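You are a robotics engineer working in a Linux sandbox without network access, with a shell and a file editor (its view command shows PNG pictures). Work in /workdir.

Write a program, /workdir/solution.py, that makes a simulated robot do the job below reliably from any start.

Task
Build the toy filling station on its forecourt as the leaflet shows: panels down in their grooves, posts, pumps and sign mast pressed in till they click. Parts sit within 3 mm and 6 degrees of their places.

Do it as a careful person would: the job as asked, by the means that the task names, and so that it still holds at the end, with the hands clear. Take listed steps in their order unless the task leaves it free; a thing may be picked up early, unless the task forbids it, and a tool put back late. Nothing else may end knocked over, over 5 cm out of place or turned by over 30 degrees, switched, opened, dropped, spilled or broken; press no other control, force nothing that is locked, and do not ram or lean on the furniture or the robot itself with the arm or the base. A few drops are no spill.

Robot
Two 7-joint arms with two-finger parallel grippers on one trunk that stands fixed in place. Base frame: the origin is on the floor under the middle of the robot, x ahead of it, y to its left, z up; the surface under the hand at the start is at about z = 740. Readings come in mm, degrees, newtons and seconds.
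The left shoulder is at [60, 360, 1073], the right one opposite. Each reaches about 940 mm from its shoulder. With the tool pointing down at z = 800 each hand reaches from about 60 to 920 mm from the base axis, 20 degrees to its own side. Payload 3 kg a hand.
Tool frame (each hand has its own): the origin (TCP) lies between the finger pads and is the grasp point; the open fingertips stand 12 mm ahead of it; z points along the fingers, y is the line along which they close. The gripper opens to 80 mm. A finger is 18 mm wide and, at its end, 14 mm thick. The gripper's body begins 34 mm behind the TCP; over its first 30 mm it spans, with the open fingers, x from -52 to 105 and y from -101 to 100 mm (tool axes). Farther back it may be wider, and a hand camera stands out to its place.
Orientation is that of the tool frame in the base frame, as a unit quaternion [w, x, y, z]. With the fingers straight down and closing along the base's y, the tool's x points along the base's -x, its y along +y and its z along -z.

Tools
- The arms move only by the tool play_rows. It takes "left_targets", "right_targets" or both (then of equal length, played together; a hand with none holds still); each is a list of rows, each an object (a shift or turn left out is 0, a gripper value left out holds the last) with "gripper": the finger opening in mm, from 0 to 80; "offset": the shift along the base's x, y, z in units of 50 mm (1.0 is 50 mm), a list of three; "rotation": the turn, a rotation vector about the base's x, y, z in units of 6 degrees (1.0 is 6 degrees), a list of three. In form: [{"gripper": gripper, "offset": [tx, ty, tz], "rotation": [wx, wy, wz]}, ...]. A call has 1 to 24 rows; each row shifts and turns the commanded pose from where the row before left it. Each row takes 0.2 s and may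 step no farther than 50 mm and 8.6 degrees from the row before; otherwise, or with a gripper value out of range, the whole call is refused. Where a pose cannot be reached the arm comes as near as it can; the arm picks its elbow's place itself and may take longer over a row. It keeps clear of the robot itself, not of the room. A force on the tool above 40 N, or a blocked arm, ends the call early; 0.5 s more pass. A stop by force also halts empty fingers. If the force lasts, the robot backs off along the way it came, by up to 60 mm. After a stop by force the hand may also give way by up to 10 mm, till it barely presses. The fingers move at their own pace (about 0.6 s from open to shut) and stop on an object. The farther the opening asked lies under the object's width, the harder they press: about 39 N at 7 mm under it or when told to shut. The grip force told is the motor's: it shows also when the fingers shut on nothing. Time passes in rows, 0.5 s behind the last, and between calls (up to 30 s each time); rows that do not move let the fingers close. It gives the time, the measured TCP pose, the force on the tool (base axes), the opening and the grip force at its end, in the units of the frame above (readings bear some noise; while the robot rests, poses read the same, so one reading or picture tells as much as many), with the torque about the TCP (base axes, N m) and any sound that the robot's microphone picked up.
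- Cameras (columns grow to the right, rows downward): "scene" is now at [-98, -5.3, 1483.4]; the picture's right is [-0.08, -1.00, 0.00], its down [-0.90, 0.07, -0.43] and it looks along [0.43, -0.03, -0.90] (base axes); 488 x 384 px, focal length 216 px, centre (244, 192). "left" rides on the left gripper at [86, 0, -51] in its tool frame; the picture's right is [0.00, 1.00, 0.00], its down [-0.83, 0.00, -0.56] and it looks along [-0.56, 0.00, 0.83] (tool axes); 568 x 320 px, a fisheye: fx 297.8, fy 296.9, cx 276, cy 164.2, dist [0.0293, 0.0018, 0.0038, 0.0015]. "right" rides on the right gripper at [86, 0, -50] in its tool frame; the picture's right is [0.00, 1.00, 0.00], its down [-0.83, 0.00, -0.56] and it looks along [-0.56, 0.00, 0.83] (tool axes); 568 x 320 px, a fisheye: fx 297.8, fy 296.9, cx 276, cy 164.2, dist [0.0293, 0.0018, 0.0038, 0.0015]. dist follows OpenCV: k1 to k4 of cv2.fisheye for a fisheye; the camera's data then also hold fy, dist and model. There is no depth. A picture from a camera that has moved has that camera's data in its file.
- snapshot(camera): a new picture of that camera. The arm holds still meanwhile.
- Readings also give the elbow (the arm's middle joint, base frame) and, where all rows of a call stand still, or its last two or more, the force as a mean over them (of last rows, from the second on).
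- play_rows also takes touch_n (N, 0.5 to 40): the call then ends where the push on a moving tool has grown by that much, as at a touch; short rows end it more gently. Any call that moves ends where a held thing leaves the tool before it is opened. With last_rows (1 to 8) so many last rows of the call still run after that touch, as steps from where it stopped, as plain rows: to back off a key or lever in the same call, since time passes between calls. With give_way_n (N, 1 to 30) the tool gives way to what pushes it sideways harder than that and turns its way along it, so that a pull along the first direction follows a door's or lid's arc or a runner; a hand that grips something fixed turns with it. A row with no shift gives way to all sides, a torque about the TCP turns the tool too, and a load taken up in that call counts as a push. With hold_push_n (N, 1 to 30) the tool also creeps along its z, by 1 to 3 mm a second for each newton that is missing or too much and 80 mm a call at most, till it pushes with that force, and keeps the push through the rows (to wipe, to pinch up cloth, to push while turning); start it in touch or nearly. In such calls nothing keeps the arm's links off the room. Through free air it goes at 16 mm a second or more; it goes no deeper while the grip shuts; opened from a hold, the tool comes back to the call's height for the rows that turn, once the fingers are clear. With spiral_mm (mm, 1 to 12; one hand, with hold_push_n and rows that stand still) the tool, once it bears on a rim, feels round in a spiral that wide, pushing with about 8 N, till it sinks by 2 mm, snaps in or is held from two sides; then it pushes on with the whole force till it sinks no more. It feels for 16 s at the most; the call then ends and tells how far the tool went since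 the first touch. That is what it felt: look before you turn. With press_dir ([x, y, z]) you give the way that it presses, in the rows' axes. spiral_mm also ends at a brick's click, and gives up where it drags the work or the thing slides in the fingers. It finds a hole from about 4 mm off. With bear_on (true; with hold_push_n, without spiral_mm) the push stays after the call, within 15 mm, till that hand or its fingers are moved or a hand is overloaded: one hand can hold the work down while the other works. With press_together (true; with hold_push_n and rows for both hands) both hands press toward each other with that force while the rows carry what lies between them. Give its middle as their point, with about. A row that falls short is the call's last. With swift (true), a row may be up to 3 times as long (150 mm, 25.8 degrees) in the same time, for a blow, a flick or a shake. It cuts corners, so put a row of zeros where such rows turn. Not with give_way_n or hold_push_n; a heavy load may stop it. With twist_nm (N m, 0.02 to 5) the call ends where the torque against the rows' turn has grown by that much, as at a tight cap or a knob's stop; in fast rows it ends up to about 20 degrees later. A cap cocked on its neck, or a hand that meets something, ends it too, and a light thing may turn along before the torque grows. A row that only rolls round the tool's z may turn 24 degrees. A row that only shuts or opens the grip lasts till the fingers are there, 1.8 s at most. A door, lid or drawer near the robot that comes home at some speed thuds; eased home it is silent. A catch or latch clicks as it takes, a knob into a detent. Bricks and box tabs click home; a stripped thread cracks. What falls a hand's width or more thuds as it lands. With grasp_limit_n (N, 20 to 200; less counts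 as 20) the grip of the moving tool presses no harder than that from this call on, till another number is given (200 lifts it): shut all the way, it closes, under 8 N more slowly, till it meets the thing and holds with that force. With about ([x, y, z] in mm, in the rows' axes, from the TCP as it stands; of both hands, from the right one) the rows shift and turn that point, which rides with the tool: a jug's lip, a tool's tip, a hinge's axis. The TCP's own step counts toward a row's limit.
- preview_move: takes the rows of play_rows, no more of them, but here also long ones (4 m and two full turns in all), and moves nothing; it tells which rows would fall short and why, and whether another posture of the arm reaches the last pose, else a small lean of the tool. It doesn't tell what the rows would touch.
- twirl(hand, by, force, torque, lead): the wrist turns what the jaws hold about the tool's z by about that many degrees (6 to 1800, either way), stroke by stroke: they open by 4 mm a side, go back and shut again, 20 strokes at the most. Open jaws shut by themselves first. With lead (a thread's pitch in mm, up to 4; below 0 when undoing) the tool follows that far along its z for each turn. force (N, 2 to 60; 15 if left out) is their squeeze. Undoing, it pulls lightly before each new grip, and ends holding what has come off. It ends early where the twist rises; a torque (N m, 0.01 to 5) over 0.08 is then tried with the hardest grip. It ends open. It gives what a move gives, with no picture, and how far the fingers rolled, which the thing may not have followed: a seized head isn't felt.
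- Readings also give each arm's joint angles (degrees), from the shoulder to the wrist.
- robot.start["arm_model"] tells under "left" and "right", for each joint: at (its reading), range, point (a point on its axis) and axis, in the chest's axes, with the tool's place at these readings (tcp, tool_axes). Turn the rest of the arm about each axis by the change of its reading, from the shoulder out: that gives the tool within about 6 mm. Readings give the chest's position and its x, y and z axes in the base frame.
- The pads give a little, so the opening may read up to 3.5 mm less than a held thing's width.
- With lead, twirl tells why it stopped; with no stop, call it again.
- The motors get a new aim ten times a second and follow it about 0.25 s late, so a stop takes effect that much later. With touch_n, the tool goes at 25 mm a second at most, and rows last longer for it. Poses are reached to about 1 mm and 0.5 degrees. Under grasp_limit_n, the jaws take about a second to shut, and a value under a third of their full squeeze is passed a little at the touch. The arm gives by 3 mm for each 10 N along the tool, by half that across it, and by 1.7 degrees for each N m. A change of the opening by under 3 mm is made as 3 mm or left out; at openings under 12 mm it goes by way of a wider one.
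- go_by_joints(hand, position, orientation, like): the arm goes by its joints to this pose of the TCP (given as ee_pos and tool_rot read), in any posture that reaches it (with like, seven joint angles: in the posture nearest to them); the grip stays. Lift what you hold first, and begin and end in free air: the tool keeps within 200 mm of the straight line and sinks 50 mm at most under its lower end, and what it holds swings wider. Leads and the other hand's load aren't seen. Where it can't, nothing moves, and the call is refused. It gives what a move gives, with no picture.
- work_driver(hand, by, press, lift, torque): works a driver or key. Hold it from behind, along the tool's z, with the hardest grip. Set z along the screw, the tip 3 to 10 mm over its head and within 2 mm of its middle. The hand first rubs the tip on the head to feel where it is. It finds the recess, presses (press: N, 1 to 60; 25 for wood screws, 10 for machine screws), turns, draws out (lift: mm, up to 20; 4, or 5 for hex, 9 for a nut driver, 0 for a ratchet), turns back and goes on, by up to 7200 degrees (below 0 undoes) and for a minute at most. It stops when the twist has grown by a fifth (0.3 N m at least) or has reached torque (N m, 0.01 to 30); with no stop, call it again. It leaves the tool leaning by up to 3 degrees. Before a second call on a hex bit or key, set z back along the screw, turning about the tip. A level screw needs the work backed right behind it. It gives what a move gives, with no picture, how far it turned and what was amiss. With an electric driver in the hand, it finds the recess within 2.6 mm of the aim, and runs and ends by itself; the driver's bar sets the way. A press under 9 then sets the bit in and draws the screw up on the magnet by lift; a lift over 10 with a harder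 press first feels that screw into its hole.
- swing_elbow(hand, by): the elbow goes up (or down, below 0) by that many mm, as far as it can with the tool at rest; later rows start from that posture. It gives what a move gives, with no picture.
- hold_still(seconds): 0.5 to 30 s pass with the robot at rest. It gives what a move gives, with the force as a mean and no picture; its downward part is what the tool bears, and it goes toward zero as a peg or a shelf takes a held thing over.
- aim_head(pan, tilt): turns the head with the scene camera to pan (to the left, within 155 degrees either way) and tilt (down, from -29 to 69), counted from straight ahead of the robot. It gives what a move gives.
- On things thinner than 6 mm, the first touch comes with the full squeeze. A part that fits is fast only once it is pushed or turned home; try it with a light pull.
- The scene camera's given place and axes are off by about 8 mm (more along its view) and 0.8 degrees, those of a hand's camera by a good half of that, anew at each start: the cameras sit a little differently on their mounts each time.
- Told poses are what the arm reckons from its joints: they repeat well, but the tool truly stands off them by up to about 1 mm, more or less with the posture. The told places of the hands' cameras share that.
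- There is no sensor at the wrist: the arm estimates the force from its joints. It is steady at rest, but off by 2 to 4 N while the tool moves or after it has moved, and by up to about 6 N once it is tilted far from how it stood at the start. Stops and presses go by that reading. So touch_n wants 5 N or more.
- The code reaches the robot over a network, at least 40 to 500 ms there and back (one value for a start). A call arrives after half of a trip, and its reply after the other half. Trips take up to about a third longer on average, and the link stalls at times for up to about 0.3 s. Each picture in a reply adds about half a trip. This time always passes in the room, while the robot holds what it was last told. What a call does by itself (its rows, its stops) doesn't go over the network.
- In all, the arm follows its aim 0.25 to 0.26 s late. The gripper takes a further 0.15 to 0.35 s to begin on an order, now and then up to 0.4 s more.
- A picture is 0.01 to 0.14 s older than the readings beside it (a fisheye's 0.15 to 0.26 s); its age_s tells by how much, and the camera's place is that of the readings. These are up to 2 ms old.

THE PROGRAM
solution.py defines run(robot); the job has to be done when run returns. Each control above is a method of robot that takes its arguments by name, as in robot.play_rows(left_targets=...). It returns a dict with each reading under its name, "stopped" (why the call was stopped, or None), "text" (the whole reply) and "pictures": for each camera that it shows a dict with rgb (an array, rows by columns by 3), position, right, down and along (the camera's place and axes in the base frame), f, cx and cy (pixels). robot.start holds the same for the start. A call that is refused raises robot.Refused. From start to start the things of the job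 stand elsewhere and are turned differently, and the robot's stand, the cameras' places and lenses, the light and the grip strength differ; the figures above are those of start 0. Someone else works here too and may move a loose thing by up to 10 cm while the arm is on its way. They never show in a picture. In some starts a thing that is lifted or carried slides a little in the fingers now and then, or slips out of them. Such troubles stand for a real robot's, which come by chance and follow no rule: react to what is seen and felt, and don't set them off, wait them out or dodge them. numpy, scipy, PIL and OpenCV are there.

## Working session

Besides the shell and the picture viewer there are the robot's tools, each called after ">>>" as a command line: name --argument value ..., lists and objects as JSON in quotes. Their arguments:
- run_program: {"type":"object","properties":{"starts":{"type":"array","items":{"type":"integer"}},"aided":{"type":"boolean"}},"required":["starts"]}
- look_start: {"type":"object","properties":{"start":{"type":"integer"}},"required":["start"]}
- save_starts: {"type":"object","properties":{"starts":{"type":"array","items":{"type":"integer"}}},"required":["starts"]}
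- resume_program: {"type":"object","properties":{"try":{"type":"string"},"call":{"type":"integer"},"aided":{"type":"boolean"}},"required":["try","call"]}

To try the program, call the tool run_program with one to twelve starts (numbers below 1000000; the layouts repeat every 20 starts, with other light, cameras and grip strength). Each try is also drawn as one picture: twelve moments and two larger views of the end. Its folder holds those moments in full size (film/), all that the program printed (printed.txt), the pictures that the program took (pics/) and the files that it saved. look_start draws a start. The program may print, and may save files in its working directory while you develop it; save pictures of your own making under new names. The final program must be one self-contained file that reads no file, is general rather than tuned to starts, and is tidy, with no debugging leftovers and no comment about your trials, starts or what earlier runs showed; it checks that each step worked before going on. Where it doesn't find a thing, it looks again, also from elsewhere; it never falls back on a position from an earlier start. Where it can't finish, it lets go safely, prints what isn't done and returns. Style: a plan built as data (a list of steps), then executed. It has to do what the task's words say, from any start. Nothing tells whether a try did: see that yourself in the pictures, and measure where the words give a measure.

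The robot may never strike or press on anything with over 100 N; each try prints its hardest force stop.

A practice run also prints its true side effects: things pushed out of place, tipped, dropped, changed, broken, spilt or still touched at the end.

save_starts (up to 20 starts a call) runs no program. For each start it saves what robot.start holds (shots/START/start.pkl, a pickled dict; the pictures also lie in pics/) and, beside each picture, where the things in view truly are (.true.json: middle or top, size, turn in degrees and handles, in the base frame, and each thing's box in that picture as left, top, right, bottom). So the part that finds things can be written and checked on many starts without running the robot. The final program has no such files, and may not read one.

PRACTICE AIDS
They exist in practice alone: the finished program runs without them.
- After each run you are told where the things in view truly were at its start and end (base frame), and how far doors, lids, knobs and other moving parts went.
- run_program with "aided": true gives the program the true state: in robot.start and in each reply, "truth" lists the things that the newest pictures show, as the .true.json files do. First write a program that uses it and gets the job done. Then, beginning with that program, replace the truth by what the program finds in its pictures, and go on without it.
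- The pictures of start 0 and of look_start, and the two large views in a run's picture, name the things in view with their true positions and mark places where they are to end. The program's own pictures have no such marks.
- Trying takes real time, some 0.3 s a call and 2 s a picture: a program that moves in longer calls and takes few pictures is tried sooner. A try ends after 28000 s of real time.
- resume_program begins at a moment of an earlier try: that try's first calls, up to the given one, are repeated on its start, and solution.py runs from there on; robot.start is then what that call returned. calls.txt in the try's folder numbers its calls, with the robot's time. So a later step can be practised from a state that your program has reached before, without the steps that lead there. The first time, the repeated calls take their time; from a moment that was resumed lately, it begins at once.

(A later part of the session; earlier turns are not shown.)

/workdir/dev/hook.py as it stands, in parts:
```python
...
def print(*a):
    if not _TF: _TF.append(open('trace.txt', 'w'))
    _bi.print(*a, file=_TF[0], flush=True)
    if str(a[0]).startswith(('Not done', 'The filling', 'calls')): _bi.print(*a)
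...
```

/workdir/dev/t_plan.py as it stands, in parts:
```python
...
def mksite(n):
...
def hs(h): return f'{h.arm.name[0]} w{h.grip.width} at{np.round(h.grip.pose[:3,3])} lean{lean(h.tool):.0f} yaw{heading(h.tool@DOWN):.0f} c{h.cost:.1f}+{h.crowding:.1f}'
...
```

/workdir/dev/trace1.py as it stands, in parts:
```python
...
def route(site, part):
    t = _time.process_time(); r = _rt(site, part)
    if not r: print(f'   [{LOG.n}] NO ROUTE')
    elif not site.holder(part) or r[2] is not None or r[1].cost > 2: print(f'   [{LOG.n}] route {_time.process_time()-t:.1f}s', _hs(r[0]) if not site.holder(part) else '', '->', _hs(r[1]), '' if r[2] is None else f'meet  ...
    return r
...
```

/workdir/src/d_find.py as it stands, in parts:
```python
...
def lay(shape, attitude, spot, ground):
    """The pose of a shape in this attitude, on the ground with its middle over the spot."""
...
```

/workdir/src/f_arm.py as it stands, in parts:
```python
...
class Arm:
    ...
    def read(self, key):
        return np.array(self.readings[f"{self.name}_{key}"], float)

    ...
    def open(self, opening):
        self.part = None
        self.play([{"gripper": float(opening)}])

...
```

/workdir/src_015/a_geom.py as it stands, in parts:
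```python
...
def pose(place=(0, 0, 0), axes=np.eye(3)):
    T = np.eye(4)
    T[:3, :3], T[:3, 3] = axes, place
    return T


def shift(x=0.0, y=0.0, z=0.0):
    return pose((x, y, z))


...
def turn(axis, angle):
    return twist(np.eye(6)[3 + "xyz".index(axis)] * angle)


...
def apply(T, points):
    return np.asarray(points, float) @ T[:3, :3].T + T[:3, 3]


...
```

```bash
cd /workdir && cat src/g_site.py src/h_route.py
```

```text
# ---------------------------------------------------------------- knowing where things are

class Site:
    """The kit on the table as far as it is known, and the means to learn more."""

    SURE, LIKELY = 0.62, 0.45
    SEARCH = [(290, 40), (290, -120), (30, -140), (-250, -10), (0, 50), (470, -40), (-250, -170), (-440, -20),
              (260, 190), (-200, 190), (170, -260), (-60, -280), (450, -220), (450, 160)]

    def __init__(self, robot, parts):
        self.robot, self.parts = robot, parts
        self.readings = readings = dict(robot.start, clicks=0)
        self.left, self.right = self.arms = [Arm(name, robot, readings) for name in ("left", "right")]
        self.court, self.holders, self.ground, self.backdrop = (
            Body(shape(), None) for shape in (forecourt_shape, holders_shape, ground_shape, backdrop_shape))
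        self.ceiling, self.midline = 870.0, 0.0
        self.sides = itertools.cycle((-35, -85, 15))

    def other(self, arm):
        return self.right if arm is self.left else self.left

    def holder(self, part):
        return next((arm for arm in self.arms if arm.part is part), None)

    def resting(self, but=None):
        """The parts that are known to lie or stand somewhere."""
        return [p for p in self.parts if p.pose is not None and p is not but and not self.holder(p)]

    def things(self, but=None):
        return [self.court, self.holders, *self.resting(but)]

    def park(self, arm):
        parked = shift(430, self.midline + 400 * arm.side, self.ceiling + 160) @ DOWN
        if not arm.is_at(parked, 10.0, 5.0):
            arm.travel(parked, self.ceiling)

    def go(self, arm, target, opening=None):
        """Sends one arm to a pose, with the other out of its way."""
        self.park(self.other(arm))
        arm.travel(target, self.ceiling, opening)

    def peer(self, arm, spot, distance, yaw=0.0, tilt=30.0):
        """Takes a picture of a spot, from as near to the wished side as the arm reaches."""
        wished, stands, costs = arm.facing(spot, distance, yaw, tilt) @ arm.camera, [], []
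        for more_yaw, more_tilt in itertools.product(range(-60, 61, 20), range(-50, 41, 10)):
            stands.append(arm.raised(arm.facing(spot, distance, yaw + more_yaw, tilt + more_tilt), self.ceiling))
            aside = np.degrees(norm((stands[-1] @ arm.camera - wished)[:3, 2]))
            near = clearance(arm.bodies(stands[-1]), [self.backdrop], 10.0)
            costs.append(aside / 25 + abs(more_yaw) / 80 + (10 - near) / 5)
        self.go(arm, stands[np.argmin(arm.chain.solve(stands)[1] + costs)], None if arm.part else 80)
        return arm.look()

    def find_forecourt(self):
        """Finds the forecourt with the head's camera, then with a hand's."""
        for arm in self.arms:
            self.park(arm)
        for pan, tilt in ((0, 55), (20, 45), (-20, 45)):
            self.robot.aim_head(pan=pan, tilt=tilt)
            alike, at = rough_forecourt(View(self.robot.snapshot(camera="scene")["pictures"]["scene"]), 755.0)
            if alike < 0.25:
                continue
            self.backdrop.pose = at
            view = self.peer(self.left, at[:3, 3], 300)
            starts = [shift(x, y, 7) @ at for x, y in itertools.product(range(-48, 49, 12), repeat=2)]
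            if best_fit([view], self.court, starts, (10, 10, 10, 1, 1, 3), (9, 5, 3)) > 0.5:
                return view
        raise Trouble("the forecourt was not found")

    def calibrate(self, arm):
        """Learns how a hand's camera sits on its mount, from pictures of the forecourt."""
        views = []
        freedoms = [Freedom([self.court], (8, 8, 8, 0.3, 0.3, 2)), Freedom(views, (4, 4, 5, 0.6, 0.6, 0.6))]
        for distance, yaw, tilt in ((240, 0, 30), (220, 0, -10), (220, 50, 5), (200, -20, 15), (220, -75, 15)):
            views.append(self.peer(arm, self.court.middle, distance, yaw * arm.side, tilt))
            (share, _), = fit(views, [self.court], freedoms, (12, 7, 4, 2), self.things(self.court))
            arm.mount = twist(freedoms[1].shift)
        if share < 0.5:
            raise Trouble(f"the {arm.name} camera's pictures do not match the forecourt")
        arm.forecourt = self.court.pose

    def survey(self):
        self.find_forecourt()
        for arm in self.arms:
            self.settle_board()
            self.calibrate(arm)
        self.settle_board()
        self.search(self.parts)

    def settle_board(self):
        """Puts the board, and the parts in its holders, where the forecourt shows it to be."""
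        level = shift(*self.court.pose[:3, 3]) @ turn("z", heading(self.court.pose))
        self.holders.pose = self.ground.pose = self.backdrop.pose = level
        self.ceiling, self.midline = level[2, 3] + 115, level[1, 3]
        self.right.chain.elbow_room = (self.midline - ELBOW_ROOM, np.inf)
        self.left.chain.elbow_room = (-np.inf, np.inf)
        for part in self.parts:
            if part.holder is not None:
                part.pose = level @ part.holder

    def refit_forecourt(self, arm, view):
        """Fits the forecourt, with what is built on it, to one picture."""
        built = [p for p in self.parts if p.placed]
        for body in (*built, self.court):
            body.pose = arm.forecourt @ inv(self.court.pose) @ body.pose
        freedom = Freedom([self.court, *built], (1.5, 1.5, 0.7, 0.15, 0.15, 0.5), self.court.pose)
        others = [b for b in self.things() if b not in freedom.things] + [a.part for a in self.arms if a.part]
        return fit([view], freedom.things, [freedom], (6, 3, 2), others)[0][0]

    def look_twice(self, arm):
        """Pictures from both hands, each fitted to the forecourt, in the working arm's reckoning."""
        watcher = self.other(arm)
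        arm.play([{}])
        own, other = arm.look(), watcher.look()
        other.screens += arm.bodies(own.tool)[:2]
        self.refit_forecourt(watcher, other)
        seen = self.court.pose
        self.refit_forecourt(arm, own)
        other.pose = self.court.pose @ inv(seen) @ other.pose
        return [own, other]

    def refit_held(self, arm, views, loose=0.7):
        """Fits a held part, which can have slid only along the pads. Tells whether it lay as was thought."""
        part, others, tool = arm.part, self.things(), arm.tool
        thought = tool @ inv(arm.grip.pose)
        lengthwise = inv(arm.grip.pose)[:3, 2]
        small = [(lengthwise[0] * way, lengthwise[2] * way, 0) for way in (-21, -14, -7, 7, 14, 21)]
        large = itertools.product((-12, -6, 0, 6, 12), (-2, 6, 14, 22), (-24, -12, 0, 12, 24))
        share, best = -1.0, thought
        for slides, enough, sigma in (([(0, 0, 0)], 1.0, 2), (small, 1.0, 2), (large, 0.55, 6)):
            if share < enough:
                starts = [tool @ shift(x, 0, z) @ turn("y", angle) @ inv(tool) @ thought for x, z, angle in slides]
                found = best_fit(views, part, starts, (sigma, loose, sigma, 0.3, sigma, 0.3), (7, 4, 3, 2), others, tool)
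                share, best = (found, part.pose) if found > share + 0.04 else (share, best)
        part.pose = best
        if share < 0.35:
            part.pose = thought
            raise Trouble("it can't be made out in the fingers")
        arm.grip = Grip(inv(part.pose) @ tool, arm.grip.width)
        return part.is_near(part.pose, thought, 4, 4)

    def homes(self, part):
        """The poses at which a part can stand: in its place and in its holder."""
        return [self.court.pose @ at for at in (part.place, part.holder) if at is not None]

    def refit_lying(self, part, views, starts):
        """Fits a part that lies or stands somewhere. Two views also show whether it is propped up."""
        others, tries = self.things(part), [(0.0, starts[0])]
        for part.pose in starts:
            at_home = any(part.is_near(part.pose, home, 12, 20) for home in self.homes(part))
            level, free = (4, 4, 0.5, 0.7, 0.7, 0.7 if at_home else 6), (4, 4, 4, 8, 8, 4)
            for sigma, doubt in ((level, 0.0), (free, 0.04))[:len(views)]:
                share = best_fit(views, part, [part.pose], sigma, (7, 4, 3, 2), others, shift(*part.middle))
                if at_home or abs(clearance([part], [*others, self.ground])) < 3.5:
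                    tries.append((share - doubt, part.pose))
        share, part.pose = max(tries, key=lambda t: t[0])
        part.pose = shift(z=max(-clearance([part], [self.ground]), 0)) @ part.pose
        return share

    def note_place(self, part):
        """Counts a part as placed if it was seen to sit in its place."""
        place = self.court.pose @ part.place
        part.placed = part.is_near(part.pose, place, 2.5, 4)
        if part.placed:
            part.pose = place

    def check_seat(self, part, views):
        """Looks for a part in its place."""
        place = self.court.pose @ part.place
        if best_fit(views, part, [place], (2, 2, 3, 2, 2, 2), (8, 5, 3, 2), self.things(part)) > self.LIKELY:
            self.note_place(part)
        else:
            part.pose = place
            part.lose()

    def notice(self, view, placed=False):
        """Checks the parts that wait their turn, or else the placed ones, against a picture."""
        for part in self.resting():
            if part.placed == placed and view.shows(part, self.things(part)):
                before = part.pose
                share = self.refit_lying(part, [view], [before])
                if share < 0.65:
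                    nearby = [shift(x, y) @ before for x, y in rectangle(0, 0, 5, 5)]
                    share = self.refit_lying(part, [view], [part.pose, *nearby])
                astray = placed and not part.is_near(part.pose, before, 4, 6)
                if share < 0.5 or placed:
                    part.pose = before
                if share < 0.35 or astray:
                    part.lose()

    def inspect(self, part, spot, radius, guess):
        """Looks round a spot from two sides, to learn where and how a part lies. Gives the agreement."""
        arm, place = self.arm_for(spot), self.court.pose @ part.place
        views = [self.peer(arm, spot, 190 + radius / 2, yaw * arm.side, tilt)
                 for yaw, tilt in ((20, 30), (next(self.sides), 0))]
        finders = [Finder(view, part, self.resting(part), self.ground) for view in views]
        starts = [guess, *(at for at in self.homes(part) if norm((at[:3, 3] - spot)[:2]) < radius)]
        for attitudes in (part.rests, part.attitudes):
            found = []
            for one, two in (finders, finders[::-1]):
                seen = one.sightings([near for near in one.spots() if norm((near - spot)[:2]) < radius], attitudes)
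                found += [two.confirm(*sighting, one.view.pose[:3, 3]) for sighting in likeliest(part, seen, 25)]
            share = self.refit_lying(part, views, [*starts, *(at for _, at in likeliest(part, found, 6))])
            starts = [part.pose]
            if share > self.SURE or part.last is None:
                break
        if share > self.LIKELY and part.is_near(part.pose, place, 10, 10):
            self.refit_forecourt(arm, views[0])
            self.note_place(part)
        return share

    def arm_for(self, spot):
        """The arm that looks at a spot: the one on its side, unless only the other is free."""
        side = (spot[1] - self.midline - 40) / 100
        return max(self.arms, key=lambda arm: arm.side * side - bool(arm.part))

    def follow_up(self, part, guess, radius, doubts):
        """Inspects a guess at a part's pose, and tells whether that settled it. If not, it joins the doubts."""
        spot = np.r_[apply(guess, part.shape.middle)[:2], self.ground.pose[2, 3] + 10]
        if len(doubts) < 6 and all(norm(spot - earlier) > 30 or radius < wide for _, _, earlier, wide in doubts):
            with contextlib.suppress(Trouble):
                share = self.inspect(part, spot, radius, guess)
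                if share > self.SURE or part.placed:
                    return True
                doubts.append((share, part.pose, spot, radius))
                if radius > 45 and share > 0.3:
                    return self.follow_up(part, part.pose, 45, doubts)
        part.pose = None
        return False

    def seek(self, part, view, doubts):
        """Looks for a part all over a picture, and more closely at what may be it."""
        finder = Finder(view, part, self.resting(part), self.ground)
        starts = likeliest(part, finder.sightings(finder.spots(), part.rests), 6)
        guesses = [(self.refit_lying(part, [view], [at]), part.pose) for _, at in starts]
        for share, part.pose in sorted(guesses, key=lambda guess: -guess[0])[:2]:
            if share > self.SURE and part.last is None and view.shows(part, []):
                return
            if share > self.LIKELY and self.follow_up(part, part.pose, 45, doubts):
                return
        part.pose = None

    def search(self, wanted):
        """Looks over the table till the wanted parts are found, first where they were lost."""
        doubts = {part: [] for part in wanted if part.pose is None}
        spots = [apply(self.ground.pose, (x, y, -SLAB)) for x, y in self.SEARCH]
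        for part in doubts:
            if part.last is not None and not self.follow_up(part, part.last, 130, doubts[part]):
                spots.sort(key=lambda spot: norm(spot - part.last[:3, 3]))
        for spot in spots:
            missing = [part for part in doubts if part.pose is None]
            with contextlib.suppress(Trouble):
                if missing:
                    view = self.peer(self.arm_for(spot), spot, 290)
                    self.notice(view)
                    for part in missing:
                        self.seek(part, view, doubts[part])
        for part in doubts:
            likely = [doubt for doubt in doubts[part] if doubt[0] > self.LIKELY]
            if part.pose is None and likely:
                part.pose = max(likely, key=lambda doubt: doubt[0])[1]
            part.last = None

    def review(self):
        """Looks the finished station over from both sides."""
        for arm in self.arms:
            view = self.peer(arm, self.court.middle, 280, -25 * arm.side)
            self.refit_forecourt(arm, view)
            self.notice(view, placed=True)


# ---------------------------------------------------------------- choosing grips

HOVER = 55.0
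CLEARINGS = [(x, y) for x in (210, 260, 310, 360) for y in (-45, 0, 45)] + [(x, -138) for x in (-60, 0, 60)] \
    + [(-260, 40), (-340, 70), (-260, -45)]


class Hold:
    """An arm's grip on a part at some pose, with the cost of the posture and the grip."""

    def __init__(self, arm, grip, at, cost=0.0):
        self.arm, self.grip, self.at, self.cost = arm, grip, at, cost
        self.tool = at @ grip.pose
        self.crowding, self.opening = None, min(grip.width + 14, 80)


def holds(arm, grips, poses, failed=()):
    """The grips that the arm can reach from above, on a part at any of the poses."""
    found = [Hold(arm, g, at) for at in poses for g in grips if lean(at @ g.pose) < 42]
    if found:
        postures, before = arm.chain.solve([shift(z=20) @ h.tool @ shift(z=-HOVER) for h in found])
        for hold, cost in zip(found, (before + arm.chain.settle(np.array([h.tool for h in found]), postures)[1]) / 2):
            across = max(50 - arm.side * hold.tool[1, 3], 0)
            hold.cost = cost + hold.grip.cost + (lean(hold.tool) / 20) ** 2 + (across / 170) ** 2
            hold.cost += sum(old.arm is arm and all(np.less(apart(old.tool, hold.tool), (15, 25))) for old in failed)
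    return [h for h in found if h.cost < 12]


def crowding(site, part, hold):
    """The cost of how near the hand comes to things, on its way to the hold and away; inf if it hits."""
    if hold.crowding is not None:
        return hold.crowding
    hold.crowding, things = np.inf, site.things(part)
    itself = Body(part.shape, hold.at)
    near = [hold.tool @ shift(z=-back) for back in (0, 15, 35, HOVER)]
    stations = near + [shift(z=up) @ hold.tool for up in (12, 30)]
    for some in (stations[:1], stations):
        hands = [Body(HAND, tool) for tool in some]
        hand = min(clearance(hands, [*things, site.ground], 12.0), clearance(hands[:1], [itself], 12.0) + 3)
        if hand < 3:
            return np.inf
    fingers = []
    for spare, cost in ((14, 0.0), (7, 0.5)):
        opening = min(max(hold.grip.width + spare, 13), 80)
        wide = [Body(fingers_shape(round(opening)), tool) for tool in stations]
        shut = [Body(fingers_shape(round(hold.grip.width)), hold.tool)]
        least = min(clearance(wide + shut, things, 5.0), clearance(wide[:len(near)], [itself], 5.0) + 2)
        if least > 0.7 and clearance(wide[:1], [site.ground], 5.0) > 0.7:
            fingers.append((cost + 0.4 * (5 - min(least, 5)), opening))
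    if fingers:
        cost, hold.opening = min(fingers)
        cost += 0.2 * (12 - hand) + 0.1 * (10 - clearance(hands, [site.backdrop], 10.0))
        eye = (shift(z=20) @ hold.tool @ hold.arm.camera)[:3, 3]
        seen = in_sight(apply(shift(z=PEG + 1) @ hold.at, part.shape.point[::4]), eye, things).mean()
        hold.crowding = cost + 6 * max(0.6 - seen, 0)
    return hold.crowding


def meeting(site, part, giver, taker):
    """The cost of passing the part from one hold to the other, and its pose for that."""
    pointing = {hold.arm: hold.grip.pose[:3, 2] for hold in (giver, taker)}
    if not -0.9 < pointing[site.left] @ pointing[site.right] < 0.6:
        return np.inf, None
    least = 15.0
    for one, two in ((giver, taker), (taker, giver)):
        fixed = [Body(HAND, one.grip.pose), Body(fingers_shape(round(one.grip.width)), one.grip.pose)]
        for back in (0, 25):
            tool = two.grip.pose @ shift(z=-back)
            moving = [Body(HAND, tool), Body(fingers_shape(round(min(two.grip.width + 14, 80))), tool)]
            least = clearance(fixed, moving, least)
            if least < 4:
                return np.inf, None
    up, left = -unit(pointing[site.left] + pointing[site.right]), unit(pointing[site.right] - pointing[site.left])
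    upright = inv(pose(part.shape.middle, np.column_stack([np.cross(left, up), left, up])))
    poses, costs = [], []
    for (x, cost), swing, tilt in itertools.product(((170, 0.0), (60, 0.3)), (0, -30, 30), (0, -25, -45)):
        at = turn("z", swing) @ turn("y", tilt) @ upright
        at = shift(*apply(site.ground.pose, (x, -20, 0))[:2]) @ at
        lowest = min(Body(HAND, at @ hold.grip.pose).corners[:, 2].min() for hold in (giver, taker))
        poses.append(shift(z=site.ceiling - min(lowest, -part.shape.radius)) @ at)
        costs.append(cost)
    for hold in (giver, taker):
        costs = costs + hold.arm.chain.solve([at @ hold.grip.pose for at in poses])[1]
    return 3 + costs.min() + 0.15 * (15 - least), poses[costs.argmin()]


def ways_to_take(site, part, grips):
    """The holds on a part where it lies, or the one that a hand has on it."""
    holder = site.holder(part)
    if not holder:
        return [hold for arm in site.arms for hold in holds(arm, grips, [part.pose], part.failed)]
    hold = Hold(holder, holder.grip, part.pose)
    hold.crowding = 0.0
    return [hold]


def route(site, part):
    """The best way to get a part to its place, if there is one: the hold that takes it, the one
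    that puts it down, and its pose for a hand-over between them, or None where one hand does both."""
    goals = [site.court.pose @ part.place @ twin for twin in part.twins]
    holder, takes = site.holder(part), ways_to_take(site, part, part.grips)
    puts = [hold for arm in site.arms
            for hold in holds(arm, [arm.grip] if arm is holder else part.grips, goals, part.failed)]
    pairs = [(take.cost + put.cost, take, put) for take in takes for put in puts if take.arm is not put.arm]
    pairs = [(cost + 3, take, put) for cost, take, put in pairs]
    pairs += [(take.cost + put.cost + apart(take.tool, put.tool)[1] / 200, take, put)
              for take in takes for put in puts if take.arm is put.arm and take.grip is put.grip]
    least, best, meetings = np.inf, None, 0
    for cost, take, put in sorted(pairs, key=lambda pair: pair[0]):
        if cost >= least or (best and meetings > 60):
            break
        for hold in (take, put):
            cost += crowding(site, part, hold) if cost < least else 0
        at = None
        if cost < least and take.arm is not put.arm:
            extra, at = meeting(site, part, take, put)
            cost, meetings = cost + extra - 3, meetings + (at is not None)
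        if cost < least:
            least, best = cost, (take, put, at)
    return best


def tightness(site, part, at):
    """The cost of how little room there is round a part at this pose, for the fingers and for the hand."""
    there, things = Body(part.shape, at), site.things(part)
    corners = np.vstack([thing.corners for thing in things])
    tall = corners[corners[:, 2] > there.middle[2] + 35]
    beside = clearance([Body(part.shape, shift(z=4) @ at)], things, 25.0)
    return (25 - beside) / 6 + (120 - norm((tall - there.middle)[:, :2], axis=1).min(initial=120)) / 15


def free_holds(site, part, candidates):
    """The holds that hit nothing, easiest first."""
    return (hold for hold in sorted(candidates, key=lambda hold: hold.cost) if crowding(site, part, hold) < np.inf)


def detour(site, part):
    """A way to a spot with room all round, if there is one: the hold that takes the part and the one that lays it."""
    takes = itertools.islice(free_holds(site, part, ways_to_take(site, part, part.grips + part.pinches)), 6)
    take = min(takes, key=lambda hold: hold.cost + hold.crowding, default=None)
    if not take:
        return None
    attitudes = [rest @ twin for rest in part.rests for twin in part.twins if lean(rest @ twin @ take.grip.pose) < 42]
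    attitude = attitudes[0] if attitudes else pose(axes=(DOWN @ inv(take.grip.pose))[:3, :3])
    spots = [apply(site.ground.pose, (*spot, 0)) for spot in CLEARINGS]
    poses = [lay(part.shape, turn("z", yaw) @ attitude, spot, site.ground)
             for spot in spots if norm((spot - part.middle)[:2]) > 30 for yaw in range(0, 360, 30)]
    lays = [hold for hold in holds(take.arm, [take.grip], poses)
            if clearance([Body(part.shape, shift(z=7) @ hold.at)], site.things(part), 7.0) > 6]
    for hold in lays:
        hold.cost += tightness(site, part, hold.at) + norm((hold.tool - take.tool)[:3, 3]) / 200
    return next(((take, hold) for hold in free_holds(site, part, lays)), None)


def dragging(site, part):
    """A way to draw a part into the open, if there is one: the hold of the shut fingertips on it, and the shift."""
    things, ways, tips = site.things(part), [], []
    snug, now = min(clearance([part], things), 0.5) - 0.7, tightness(site, part, part.pose)
    for yaw in range(0, 360, 15):
        for way in np.outer(range(10, 170, 10), turn("z", yaw)[:3, 0]):
            there = Body(part.shape, shift(*way) @ part.pose)
            if clearance([there], things, 1.0) < snug or not on_board(there.middle, site.ground):
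                break
            ways.append((tightness(site, part, there.pose) + norm(way) / 150, way))
    pieces = sorted((apply(part.pose, piece) for piece in part.shape.pieces), key=lambda p: norm(p.mean(0) - part.middle))
    for piece, yaw, (axis, angle) in itertools.product(
            pieces[:2], range(0, 360, 20), (("x", 0), ("x", -20), ("x", 20), ("y", -25), ("y", 25))):
        top = shift(*piece.mean(0)[:2], part.corners[:, 2].max() + 1 + abs(angle) / 4)
        tips.append(Grip(inv(part.pose) @ top @ turn("z", yaw) @ turn(axis, angle) @ DOWN @ shift(z=-12), 0.0))
    tips = list(itertools.islice(free_holds(site, part, ways_to_take(site, part, tips)), 25))
    for (cost, way), hold in itertools.product(sorted(ways, key=lambda way: way[0])[:40], tips):
        tools = [shift(*way * share) @ hold.tool for share in np.linspace(1, 0, 8)]
        if cost < now and all(clearance([Body(HAND, tool), Body(fingers_shape(0), tool)], things, 4.0) > 3
                              for tool in tools):
            return hold, way
    return None


def vantage(site, arm, travel):
    """A pose from which the other hand's camera shows the held part from the side, all the way down."""
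    watcher, part, things = site.other(arm), arm.part, site.things()
    work = [body for z in (-travel, 0, HOVER - travel) for body in arm.bodies(shift(z=z) @ arm.tool)]
    points, spot = apply(part.pose, part.shape.point[::3]), part.middle - (0, 0, 25)
    stands = [watcher.facing(spot, distance, -watcher.side * yaw, tilt)
              for distance in (240, 270, 300, 330) for yaw in range(30, 136, 15) for tilt in (-12, -26)]
    costs = watcher.chain.solve(stands)[1]
    for i, tool in enumerate(stands):
        eye = (tool @ watcher.camera)[:3, 3]
        seen = in_sight(points, eye, things + arm.bodies(arm.tool)[:2]).mean()
        costs[i] += 8 * (1 - seen) + 4 * (1 - abs(unit(eye - spot) @ arm.tool[:3, 1])) + norm(eye - spot) / 50
    for i in np.argsort(costs)[:np.isfinite(costs).sum()]:
        hand, nearer = watcher.bodies(stands[i]), stands[i] @ shift(z=8)
        if clearance(hand, [*things, site.backdrop]) > 15 and clearance(hand, work, 40.0) > 35 \
                and watcher.would_reach([nearer, shift(z=travel) @ nearer, shift(z=travel - HOVER) @ nearer]):
            return stands[i]
    raise Trouble("the other hand finds no place to watch from")
```

```bash
cd /workdir && cat src/i_job.py dev/t_land.py dev/t_plan.py dev/drop.py dev/hook.py dev/trace1.py
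```

```text
# ---------------------------------------------------------------- doing the steps

def take(site, part, hold):
    """Picks the part up, unless a close look shows that it lies otherwise than was thought."""
    arm = hold.arm
    site.go(arm, hold.tool @ shift(z=-HOVER), hold.opening)
    site.notice(arm.look())
    if part.pose is None or not part.is_near(part.pose, hold.at, 5, 5):
        return
    fresh = Hold(arm, hold.grip, part.pose)
    if crowding(site, part, fresh) == np.inf:
        return
    arm.follow([fresh.tool @ shift(z=-25)], pace=8.0, opening=fresh.opening)
    if arm.follow([fresh.tool], pace=5.0, touch_n=12) or not arm.shut_on(part, hold.grip):
        arm.open(fresh.opening)
        arm.follow([fresh.tool @ shift(z=-HOVER)], pace=10.0)
        raise Trouble("the fingers did not get hold of it")
    arm.grip = Grip(centred(inv(fresh.at) @ arm.tool, hold.grip.pose), hold.grip.width)
    arm.push((0, 0, 20), pace=5.0)
    arm.push((0, 0, 40), pace=15.0)


def centred(grip, planned):
    """A grip as it is once the pads have squared the part between them."""
    off = inv(planned) @ grip
    return planned @ shift(off[0, 3], 0, off[2, 3]) @ turn("y", rotvec(off)[1])


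def let_go(arm, opening):
    """Opens the fingers and draws them off the part."""
    arm.open(opening)
    arm.push(-20 * arm.tool[:3, 2], pace=5.0)
    arm.push((20 - HOVER) * arm.tool[:3, 2], pace=12.0)


def lay_aside(site, part, first, last):
    """Lays the part down where a hand can take it afresh."""
    if not site.holder(part):
        take(site, part, first)
    if site.holder(part):
        arm = last.arm
        site.go(arm, shift(z=35) @ last.tool)
        arm.push((0, 0, -40), touch_n=7)
        let_go(arm, last.opening)
        part.lose()


def drag(site, part, hold, way):
    """Draws a part along the ground with the shut fingertips on it."""
    arm = hold.arm
    site.go(arm, shift(z=HOVER) @ hold.tool, 0)
    arm.follow([shift(z=5) @ hold.tool], pace=12.0)
    arm.push((0, 0, -25), touch_n=6)
    arm.push(way, pace=6.0, hold_push_n=7, press_dir=[0, 0, -1])
    arm.push((0, 0, HOVER), pace=12.0)
    part.pose = shift(*way) @ part.pose
    part.lose()


def pass_on(site, part, giver, taker, at):
    """Passes the held part to the other hand, unless a look shows that it has slid."""
    old, new = giver.arm, taker.arm
    opening = min(taker.grip.width + 14, 80)
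    site.go(old, at @ old.grip.pose)
    new.travel(at @ taker.grip.pose @ shift(z=-170), site.ceiling, opening)
    new.follow([part.pose @ taker.grip.pose @ shift(z=-45)], pace=20.0, rest=2)
    try:
        old.play([{}])
        view = new.look()
        view.screens += old.bodies(old.tool)[:2]
        if not site.refit_held(old, [view], loose=2.0):
            return
        seen = part.pose
        if new.follow([seen @ taker.grip.pose], pace=5.0, touch_n=10) or not new.shut_on(part, taker.grip):
            new.open(opening)
            raise Trouble("the other hand did not get hold of it")
        new.grip = Grip(centred(inv(seen) @ new.tool, taker.grip.pose), taker.grip.width)
        old.open(min(old.grip.width + 14, 80))
    finally:
        empty = old if new.part else new
        empty.push(-30 * empty.tool[:3, 2], pace=10.0)
        empty.push(-100 * empty.tool[:3, 2], pace=25.0)
    new.play([{}])


def put(site, part, hold):
    """Brings the held part into its place while the other hand watches, and presses it home."""
    arm, place = hold.arm, inv(site.court.pose) @ hold.at

    def above(height):
        return site.court.pose @ place @ shift(z=height) @ arm.grip.pose

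    def height():
        return (inv(site.court.pose @ place) @ part.pose)[2, 3]

    site.go(arm, above(part.lead + 25))
    site.other(arm).travel(vantage(site, arm, part.lead + 25), site.ceiling, 80)
    for attempt in range(8):
        if not site.refit_held(arm, site.look_twice(arm)):
            return
        clicks = site.readings["clicks"]
        if not arm.follow([above(part.lead + 3)], pace=4.0, touch_n=10):
            arm.home_in((0, 0, part.nose), apply(site.court.pose @ place, (0, 0, part.nose)))
            arm.push((0, 0, part.lead - 5 - height()), touch_n=20)
            if height() > part.lead - 3 and part.clicks and attempt >= 1:
                arm.play([{}], hold_push_n=8, spiral_mm=2, press_dir=[0, 0, -1])
            if height() < part.lead - 3:
                arm.push((0, 0, 1.5 - height()), pace=4.0, touch_n=12)
        if site.readings["clicks"] > clicks:
            break
        if height() < 4:
            arm.press(32.0 if part.clicks else 6.0)
            break
        arm.push((0, 0, max(part.lead + 10 - height(), 10)), pace=4.0)
    else:
        raise Trouble("it would not go into its place")
    let_go(arm, hold.opening)
    part.pose = site.court.pose @ place
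    site.check_seat(part, site.look_twice(arm))
    if not part.placed:
        raise Trouble("it does not sit in its place")


def secure(site, near):
    """Presses posts, mast and pumps home again with the fingertips, if one was heard to pop out."""
    standing = [part for part in site.parts if part.placed and part.clicks]
    for part in sorted(standing, key=lambda part: norm(part.middle - near)):
        if site.readings["clicks"] >= len(standing):
            break
        tips = [Grip(shift(z=part.top + 14) @ turn("z", yaw) @ DOWN, 0.0) for yaw in range(0, 360, 30)]
        ways = [hold for arm in site.arms for hold in holds(arm, tips, [part.pose])
                if crowding(site, part, hold) < np.inf]
        if ways:
            hold = min(ways, key=lambda hold: hold.cost + hold.crowding)
            site.go(hold.arm, shift(z=10) @ hold.tool, 0)
            hold.arm.push((0, 0, -11))
            hold.arm.press(28.0)
            hold.arm.push((0, 0, 40), pace=15.0)
    if site.readings["clicks"] < len(standing):
        print("a part was heard to pop out, and did not click again when pressed")
    site.readings["clicks"] = len(standing)


def advance(site, part, afresh):
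    """Takes the part one stage further: into a hand, into the other hand, into its place or into the open."""
    held, way = site.holder(part), None
    try:
        if not afresh and (way := route(site, part)):
            if not held:
                take(site, part, way[0])
            elif way[2] is not None:
                pass_on(site, part, *way)
            else:
                put(site, part, way[1])
        elif way := detour(site, part):
            lay_aside(site, part, *way)
        elif not held and (way := dragging(site, part)):
            drag(site, part, *way)
        else:
            raise Trouble("no way was found to move it")
    except Trouble:
        part.failed += [hold for hold in way or () if isinstance(hold, Hold)]
        raise


def do_step(site, part):
    """Gets one part into its place, taking up the work again after a mishap. Tells whether it is there."""
    setbacks = 0
    for _ in range(30):
        try:
            if not site.holder(part):
                site.search([p for p in site.parts if p is part or p.last is not None])
            if part.placed:
                secure(site, part.middle)
                return True
            if part.pose is None or setbacks > 5:
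                break
            advance(site, part, afresh=setbacks >= 2 and site.holder(part))
            setbacks = 0
        except Trouble as trouble:
            print(f"{part.name}: {trouble}")
            setbacks += 1
            if part in site.resting() and not part.placed:
                part.lose()
    return False


def clear_away(site):
    """Lays down what a hand still holds and takes both hands clear."""
    for arm in site.arms:
        with contextlib.suppress(Trouble):
            if arm.part:
                advance(site, arm.part, afresh=True)
    for arm in site.arms:
        with contextlib.suppress(Trouble):
            site.park(arm)


def run(robot):
    plan = leaflet()
    site = Site(robot, plan)
    try:
        site.survey()
        for _ in range(3):
            if not all(do_step(site, part) for part in plan):
                break
            site.review()
            if all(part.placed for part in plan):
                break
    except Trouble as trouble:
        print(trouble)
    clear_away(site)
    undone = [part.name for part in plan if not part.placed]
    print("Not done: " + ", ".join(undone) if undone else "The filling station is built.")
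"""How often can a dropped post or panel be picked up?"""
import sys; A=sys.argv[1:]; sys.argv=sys.argv[:1]
__name__='x'; exec(open('/workdir/dev/t_plan.py').read())
rng=np.random.default_rng(int(A[0])); from collections import Counter; C=Counter()
for trial in range(int(A[1])):
    n=int(rng.integers(20)); site=mksite(n); i=int(rng.integers(int(A[2]),int(A[3])))
    for q in site.parts[:i]: q.pose=site.court.pose@q.place; q.placed=True
    p=site.parts[i]; a,b=p.pose[:3,3],(site.court.pose@p.place)[:3,3]
    while True:
        s=np.clip(rng.uniform(-.2,1.15),0,1); yaw=rng.uniform(0,360); spot=a+s*(b-a)+turn('z',yaw+90)[:3,0]*rng.uniform(25,60)*rng.choice([-1,1])
        at=lay(p.shape,turn('z',yaw)@p.rests[0],spot,site.ground)
        for up in range(0,19):
            if clearance([Body(p.shape,shift(z=up)@at)],site.things(p),1)>-0.3: break
        else: continue
        p.pose=shift(z=up)@at; break
    log=[]; t=time.time(); loc=np.round(apply(inv(site.court.pose),p.middle))
    for k in range(5):
        if route(site,p): log.append('route'); break
        w=detour(site,p)
        if w: log.append('detour'); p.pose=w[1].at; continue
        w=dragging(site,p)
        if not w: log.append('STUCK'); break
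        log.append(f'drag{norm(w[1]):.0f}'); p.pose=shift(*w[1])@p.pose
        while clearance([Body(p.shape,shift(z=-1)@p.pose)],[*site.things(p),site.ground],1)>-0.3: p.pose=shift(z=-1)@p.pose
    print(n,p.name,loc,round(yaw)%180,' '.join(log),round(time.time()-t),flush=True)
exec(open('/workdir/dev/lib.py').read())
import json,time,sys
def mksite(n):
    st=pickle.load(open(f'/workdir/shots/{n}/start.pkl','rb'))
    T={x['name']:x for x in json.load(open(f'/workdir/shots/{n}/pics/000_scene.true.json'))['things']}
    site=Site(Fake(st),leaflet()); b=T['filling station kit board']['centre']
    site.court.pose=shift(b[0]+15,b[1]+20,762)@turn('z',-90); site.settle_board(); site.robot.preview_move=lambda **k:{'text':''}
    for p,nm in zip(site.parts[7:],('red shop roof','yellow sign mast','red toy fuel pump','green toy fuel pump','black toy ramp')):
        t=T[nm]; att=turn('z',t['yaw'])
        if t['tilt']>45: att=turn('z',t['yaw']+180)@ON_BACK if t['foot_top_z'][1]<773 else turn('z',t['yaw']+180)@ON_SIDE
        p.pose=lay(p.shape,att,np.array(t['centre']),site.ground)
    return site
def hs(h): return f'{h.arm.name[0]} w{h.grip.width} at{np.round(h.grip.pose[:3,3])} lean{lean(h.tool):.0f} yaw{heading(h.tool@DOWN):.0f} c{h.cost:.1f}+{h.crowding:.1f}'
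def watch(site,p,b):
    arm=b.arm; T=shift(z=p.lead+16)@b.tool
    arm.readings[arm.name+'_ee_pos']=T[:3,3]; arm.readings[arm.name+'_tool_rot']=np.roll(Rotation.from_matrix(T[:3,:3]).as_quat(),1); arm.readings[arm.name+'_finger_gap']=b.grip.width
    arm.part,arm.grip=p,b.grip; p.pose=T@inv(b.grip.pose)
    try:
        r=vantage(site,arm,p.lead+16); w=site.other(arm); eye=(r@w.camera)[:3,3]
        return f'| yaw{heading(r@DOWN):.0f} lean{lean(r):.0f} d{norm(eye-p.middle):.0f} ax{abs(unit(eye-p.middle)@T[:3,1]):.1f} c{w.chain.solve([r])[1][0]:.1f}'
    except Trouble: return 'NO VANTAGE'
    finally: arm.part=None; arm.readings[arm.name+'_finger_gap']=80
if __name__=='__main__':
  for n in map(int,sys.argv[2:]):
    site=mksite(n); print('start',n,site.court.pose[:2,3])
    for i,p in enumerate(site.parts):
        t=time.time()
        if i>=int(sys.argv[1]):
          try:
            way=route(site,p)
            if not way:
                a,b=detour(site,p); print('  ',p.name,'DETOUR',hs(a),'->',hs(b),np.round(apply(inv(site.court.pose),b.tool[:3,3]))); p.pose=b.at; way=route(site,p)
            a,b,at=way; print(f' {p.name[:6]:6s}{time.time()-t:3.0f}s',hs(a),'->',hs(b),'' if at is None else 'meet %.1f'%(meeting(site,p,a,b)[0]),watch(site,p,b))
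          except (Trouble,TypeError) as e: print(' ',p.name,'FAIL',e,round(time.time()-t,1))
        p.pose=site.court.pose@p.place; p.placed=True

import random as _rnd
DROP = dict(budget=None, done=set(), rnd=None)
_play, _shut = Arm.play, Arm.shut_on
def _shut2(arm, part, grip):
    r = _shut(arm, part, grip)
    if DROP['rnd'] is None: DROP['rnd'] = _rnd.Random(int(abs(arm.robot.start['left_ee_pos'][0]) * 1000 + arm.robot.start['pictures']['scene']['rgb'].sum()))
    if r and part.name not in DROP['done']:
        DROP['done'].add(part.name); R = DROP['rnd']
        DROP['budget'] = (R.uniform(15, 90) if R.random() < 0.3 else R.uniform(90, 430)) if R.random() < DROP_P.get(part.name.split()[0], DROP_P['*']) else None
    return r
def _play2(arm, rows, **o):
    if arm.part and DROP['budget'] is not None and not o:
        for i, r in enumerate(rows):
            DROP['budget'] -= 50 * norm(r.get('offset', [0]))
            if DROP['budget'] < 0:
                DROP['budget'] = None
                print(f'   [{LOG.n}] FORCED DROP {arm.part.name}')
                _play(arm, rows[:i + 1])
                arm.robot.play_rows(**{f'{arm.name}_targets': [{'gripper': min(80.0, arm.grip.width + 8)}, {}, {}, {}]})
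                r = arm.robot.play_rows(**{f'{arm.name}_targets': [{'gripper': 0.0}]})
                return arm.take_in(r)
    return _play(arm, rows, **o)
Arm.play, Arm.shut_on = _play2, _shut2
_ds2 = do_step
def do_step(site, part):
    if part.name in DROP.setdefault('failed', []): return False
    if not _ds2(site, part):
        print('STEP FAILED', part.name); DROP['failed'].append(part.name)
        for arm in site.arms:
            if arm.part:
                with contextlib.suppress(Trouble): advance(site, arm.part, True)
        return not any(a.part for a in site.arms)
    return True
DROP_P = {'post': 0.3, '*': 0.4}


# ======== development hooks
import pickle as _pk, time as _time
np.set_printoptions(suppress=True, precision=2, linewidth=170)
SITES = []; RESUME = None
import builtins as _bi
_TF = []
def print(*a):
    if not _TF: _TF.append(open('trace.txt', 'w'))
    _bi.print(*a, file=_TF[0], flush=True)
    if str(a[0]).startswith(('Not done', 'The filling', 'calls')): _bi.print(*a)
def _state():
    if not SITES: return None
    s = SITES[-1]
    return dict(court=s.court.pose, ground=s.ground.pose, parts=[(p.pose, p.placed, p.last) for p in s.parts],
        arms={a.name: dict(mount=a.mount, camera=a.camera, forecourt=a.forecourt, part=a.part and s.parts.index(a.part),
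                           grip=a.grip and (a.grip.pose, a.grip.width)) for a in s.arms})
def _restore(site, st):
    if st['ground'] is not None: site.court.pose = st['ground']; site.settle_board()
    site.court.pose = st['court']; site.ground.pose = site.holders.pose = site.backdrop.pose = st['ground']
    if st['ground'] is not None: site.ceiling = st['ground'][2, 3] + 115
    for p, t in zip(site.parts, st['parts']): p.pose, p.placed, p.last = t[0], t[1], (t[2] if np.ndim(t[2]) == 2 else None)
    for a in site.arms:
        A = st['arms'][a.name]; a.mount, a.forecourt = A['mount'], A['forecourt']
        a.part = None if A['part'] is None else site.parts[A['part']]; a.grip = A['grip'] and Grip(*A['grip'])
class _Log:
    def __init__(s, robot):
        s._r = robot; s.start = robot.start; s.Refused = robot.Refused; s.n = 0
        s.f = open('log.pkl', 'wb')
        if RESUME:
            s.start = RESUME['start']
        s._put('start', {}, s.start, None)
    def _put(s, name, kw, o, st):
        o = dict(o)
        if o.get('pictures'):
            o['pictures'] = {c: {**p, 'rgb': cv2.imencode('.png', p['rgb'])[1]} for c, p in o['pictures'].items()}
        _pk.dump((name, kw, o, st), s.f); s.f.flush()
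    def __getattr__(s, name):
        def call(**kw):
            st = _state(); s.n += 1
            try: o = getattr(s._r, name)(**kw)
            except s.Refused as e:
                s._put(name, kw, {'refused': str(e)}, st); print(f'   [{s.n}] {name} REFUSED {e}'); raise
            s._put(name, kw, o, st)
            if o.get('truth'): s.truth = o['truth']
            if o.get('stopped') or o.get('heard'): print(f'   [{s.n}] {name} stopped={o.get("stopped")} heard={o.get("heard")}')
            if name == 'play_rows':
                for l in o['text'].split('\n'):
                    if 'out of reach' in l: print(f'   [{s.n}]', l[l.index('(row'):][:110])
            return o
        return call
def p6(T): return np.round(np.r_[T[:3, 3], rotvec(T)], 2)
_init, _survey = Site.__init__, Site.survey
def _init2(s, *a): _init(s, *a); SITES.append(s)
def _survey2(s):
    if not RESUME: return _survey(s)
    s.left.readings.update({k: v for k, v in LOG._r.start.items() if k != 'pictures'}); _restore(s, RESUME['state']); s.readings['clicks'] = sum(p.placed and p.clicks for p in s.parts)
Site.__init__, Site.survey = _init2, _survey2
_run = run
def run(robot):
    global LOG
    LOG = _Log(robot)
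    t = _time.process_time(); w = _time.time()
    try: _run(LOG)
    except Exception:
        import traceback; print(traceback.format_exc()); raise
    finally: print('calls', LOG.n, 'cpu', round(_time.process_time() - t), 'wall', round(_time.time() - w))
def _trace(cls, name, show):
    f = getattr(cls, name)
    def g(*a, **k):
        r = f(*a, **k)
        text = show(r, *a, **k)
        if text: print(f'   [{LOG.n}] {name}', text)
        return r
    setattr(cls, name, g)
KEY = dict(zip([p.name for p in leaflet()], ['post']*4+['wall','window','door','roof','mast','red toy','green toy','ramp']))
def _err(p):
    c = [t for t in getattr(LOG, 'truth', []) if KEY[p.name] in t['name']]
    if p.pose is None: return ''
    if not c: return f'{np.round(p.middle)}'
    t = min(c, key=lambda t: norm(p.middle - t['centre']))
    return f'{np.round(p.middle)} err {norm(p.middle - t["centre"]):.0f} tilt {np.degrees(np.arccos(np.clip(p.pose[2,2],-1,1))):.0f}/{t["tilt"]}'
_trace(Site, 'refit_lying', lambda r, s, p, v, st: f'{p.name} {r:.2f} v={len(v)} n={len(st)} {_err(p)} d={norm(p.middle-v[0].pose[:3,3]):.0f}' if r<0.6 or len(st)>1 else '')
_nt = Site.note_place
def _note(s, p):
    print(f'   [{LOG.n}] sits', p6(inv(s.court.pose @ p.place) @ p.pose)); _nt(s, p)
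Site.note_place = _note
_lose = Part.lose
def _lose2(p): print(f'   [{LOG.n}] LOST {p.name} placed={p.placed}'); _lose(p)
Part.lose = _lose2
_ds = do_step
def do_step(site, part):
    if not part.placed: print('==', part.name, site.readings['t'])
    return _ds(site, part)
_push, _put = Arm.push, put
PUT = []
def put(site, part, hold):
    PUT.append((site, inv(site.court.pose) @ hold.at))
    try: return _put(site, part, hold)
    finally: PUT.pop()
def _push2(arm, *a, **k):
    r = _push(arm, *a, **k)
    if PUT and arm.part and 'touch_n' in k:
        site, place = PUT[-1]; off = inv(site.court.pose @ place) @ arm.part.pose
        print(f'   [{LOG.n}] push h={off[2,3]:.1f} nose', apply(off, (0, 0, arm.part.nose))[:2], rotvec(off), 'F', arm.read('ft_force'), r and 'STOP' or '')
    return r
Arm.push = _push2
_trace(Site, 'refit_forecourt', lambda r, s, a, v: f'{a.name} {r:.2f} {p6(inv(a.forecourt)@s.court.pose)}' if r < 0.7 or apart(a.forecourt, s.court.pose)[0] > 1.5 else '')
_trace(Site, 'calibrate', lambda r, s, a: f'{a.name} {p6(a.mount)} {p6(a.forecourt)}')
_trace(Arm, 'go_by_joints', lambda r, a, t, q: f'{a.name} {r} {np.round(t[:3,3])} elbow {a.read("elbow")}')
_rh = Site.refit_held
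def _refit_held(s, arm, views, **k):
    g = arm.grip.pose
    try: return _rh(s, arm, views, **k)
    finally:
        sh = [fit([v], [arm.part], [Freedom([arm.part], np.zeros(6))], (2,), s.things())[0] for v in views]
        print(f'   [{LOG.n}] held', ' '.join(f'{a:.2f}/{b}' for a, b in sh), f'moved {p6(inv(arm.grip.pose) @ g)} gap {arm.gap}')
Site.refit_held = _refit_held
def _hs(h): return f'{h.arm.name[0]} w{h.grip.width} at{np.round(h.grip.pose[:3,3])} lean{lean(h.tool):.0f} yaw{heading(h.tool@DOWN):.0f} c{h.cost:.1f}+{h.crowding:.1f}'
_rt = route
def route(site, part):
    t = _time.process_time(); r = _rt(site, part)
    if not r: print(f'   [{LOG.n}] NO ROUTE')
    elif not site.holder(part) or r[2] is not None or r[1].cost > 2: print(f'   [{LOG.n}] route {_time.process_time()-t:.1f}s', _hs(r[0]) if not site.holder(part) else '', '->', _hs(r[1]), '' if r[2] is None else f'meet {np.round(apply(r[2], part.shape.middle))}')
    return r
_vt = vantage
def vantage(site, arm, travel):
    r = _vt(site, arm, travel); print(f'   [{LOG.n}] vantage yaw{heading(r@DOWN):.0f} lean{lean(r):.0f} d{norm((r@site.other(arm).camera)[:3,3]-arm.part.middle):.0f}'); return r
_dt = detour
def detour(site, part):
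    r = _dt(site, part)
    if r: print(f'   [{LOG.n}] detour', _hs(r[0]), '->', _hs(r[1]), r[1].tool[:3, 3])
    return r
_dg = dragging
def dragging(site, part):
    r = _dg(site, part)
    if r: print(f'   [{LOG.n}] drag', _hs(r[0]), r[1], np.round(part.middle))
    return r
```

```bash
cd /workdir && cat > dev/t_panel.py <<'EOF'
import sys; A=sys.argv[1:]; sys.argv=sys.argv[:1]
__name__='x'; exec(open('/workdir/dev/t_plan.py').read())
site=mksite(0); i=4
for q in site.parts[:i]: q.pose=site.court.pose@q.place; q.placed=True
p=site.parts[i]
for dz in (0.5,0,-0.3):
  for spot in [(-20,-138),(40,-45),(-420,0),(160,20)]:
    for yaw in (0,45,90,180):
        p.pose=shift(z=dz)@lay(p.shape,turn('z',yaw)@p.rests[0],apply(site.ground.pose,(*spot,0)),site.ground)
        t=time.time(); w=route(site,p)
        print(dz,spot,yaw,'route' if w else 'none', (hs(w[0])+' -> '+hs(w[1])) if w else '', round(time.time()-t),flush=True)
EOF
cat src/*.py > /tmp/sol.py; head -30 dev/lib.py; timeout 500 python dev/t_panel.py
```

```text
import glob,pickle,os
for _f in sorted(glob.glob('/workdir/src/*.py')): exec(compile(open(_f).read(),_f,'exec'))
def load(run):
    L=pickle.load(open(glob.glob(f'/workdir/runs/{run:03d}_*/log.pkl')[0],'rb'))
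    return [(t,c,o['pictures'][c],o) for t,c,o,*_ in L]
def save(n,im): cv2.imwrite(n,np.clip(im,0,255).astype(np.uint8)[...,::-1])
def overlay(view,bodies,others=(),sc=3,crop=True,reach=2,size=None,pad=12):
    im=cv2.resize(view.rgb,None,fx=sc,fy=sc,interpolation=cv2.INTER_CUBIC).clip(0,255).astype(np.uint8)
    allp=[]
    for b in bodies:
        e=find_edges(view,b,[*bodies,*others],reach)
        if not e: continue
        p=view.project(apply(b.pose,e['point'])); allp.append(p)
        for q,f,o in zip(p,e['found'],e['offset']):
            col=(255,0,255) if f and abs(o)<1 else (0,255,255)
            cv2.circle(im,tuple(np.round(((q+.5)*sc-.5)*16).astype(int)),16,col,-1,cv2.LINE_AA,4)
    if crop and allp:
        p=np.vstack(allp); a=np.maximum(p.min(0)-pad,0)*sc; b=(p.max(0)+pad)*sc
        im=im[int(a[1]):int(b[1]),int(a[0]):int(b[0])]
    return np.ascontiguousarray(im[::-1,::-1])
def tile(ims,cols,name='/tmp/m.png'):
    rows=[ims[i:i+cols] for i in range(0,len(ims),cols)]
    W=max(sum(i.shape[1]+4 for i in r) for r in rows); H=sum(max(i.shape[0] for i in r)+4 for r in rows)
    M=np.zeros((H,W,3),np.uint8); y=0
    for r in rows:
        x=0
        for i in r: M[y:y+i.shape[0],x:x+i.shape[1]]=i; x+=i.shape[1]+4
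        y+=max(i.shape[0] for i in r)+4
    save(name,M); print(M.shape)
def p6(T): return np.round(np.r_[T[:3,3],rotvec(T)],2)
0.5 (-20, -138) 0 none  2
0.5 (-20, -138) 45 none  1
0.5 (-20, -138) 90 none  1
0.5 (-20, -138) 180 none  1
0.5 (40, -45) 0 route r w62.8 at[  0. -10.  18.] lean0 yaw90 c1.1+1.6 -> l w4.0 at[ 0.  0. 60.] lean10 yaw-90 c0.3+0.1 2
0.5 (40, -45) 45 none  1
0.5 (40, -45) 90 none  1
0.5 (40, -45) 180 route l w62.8 at[  0. -10.  18.] lean0 yaw-90 c1.3+1.6 -> r w4.0 at[ 0.  0. 60.] lean10 yaw90 c0.7+0.1 3
0.5 (-420, 0) 0 none  1
0.5 (-420, 0) 45 none  1
0.5 (-420, 0) 90 none  1
0.5 (-420, 0) 180 route l w62.8 at[  0. -10.  18.] lean0 yaw-90 c1.6+0.0 -> r w4.0 at[ 0.  0. 60.] lean10 yaw90 c0.7+0.1 1
0.5 (160, 20) 0 none  1
0.5 (160, 20) 45 none  1
0.5 (160, 20) 90 none  1
0.5 (160, 20) 180 none  1
0 (-20, -138) 0 none  1
0 (-20, -138) 45 none  1
0 (-20, -138) 90 none  1
0 (-20, -138) 180 none  1
0 (40, -45) 0 none  1
0 (40, -45) 45 none  1
0 (40, -45) 90 none  1
0 (40, -45) 180 none  1
0 (-420, 0) 0 none  0
0 (-420, 0) 45 none  1
0 (-420, 0) 90 none  1
0 (-420, 0) 180 none  1
0 (160, 20) 0 none  1
0 (160, 20) 45 none  1
0 (160, 20) 90 none  1
0 (160, 20) 180 none  1
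-0.3 (-20, -138) 0 none  1
-0.3 (-20, -138) 45 none  1
-0.3 (-20, -138) 90 none  1
-0.3 (-20, -138) 180 none  2
-0.3 (40, -45) 0 none  1
-0.3 (40, -45) 45 none  1
-0.3 (40, -45) 90 none  1
-0.3 (40, -45) 180 none  1
-0.3 (-420, 0) 0 none  1
-0.3 (-420, 0) 45 none  1
-0.3 (-420, 0) 90 none  1
-0.3 (-420, 0) 180 none  1
-0.3 (160, 20) 0 none  1
-0.3 (160, 20) 45 none  1
-0.3 (160, 20) 90 none  1
-0.3 (160, 20) 180 none  1
```

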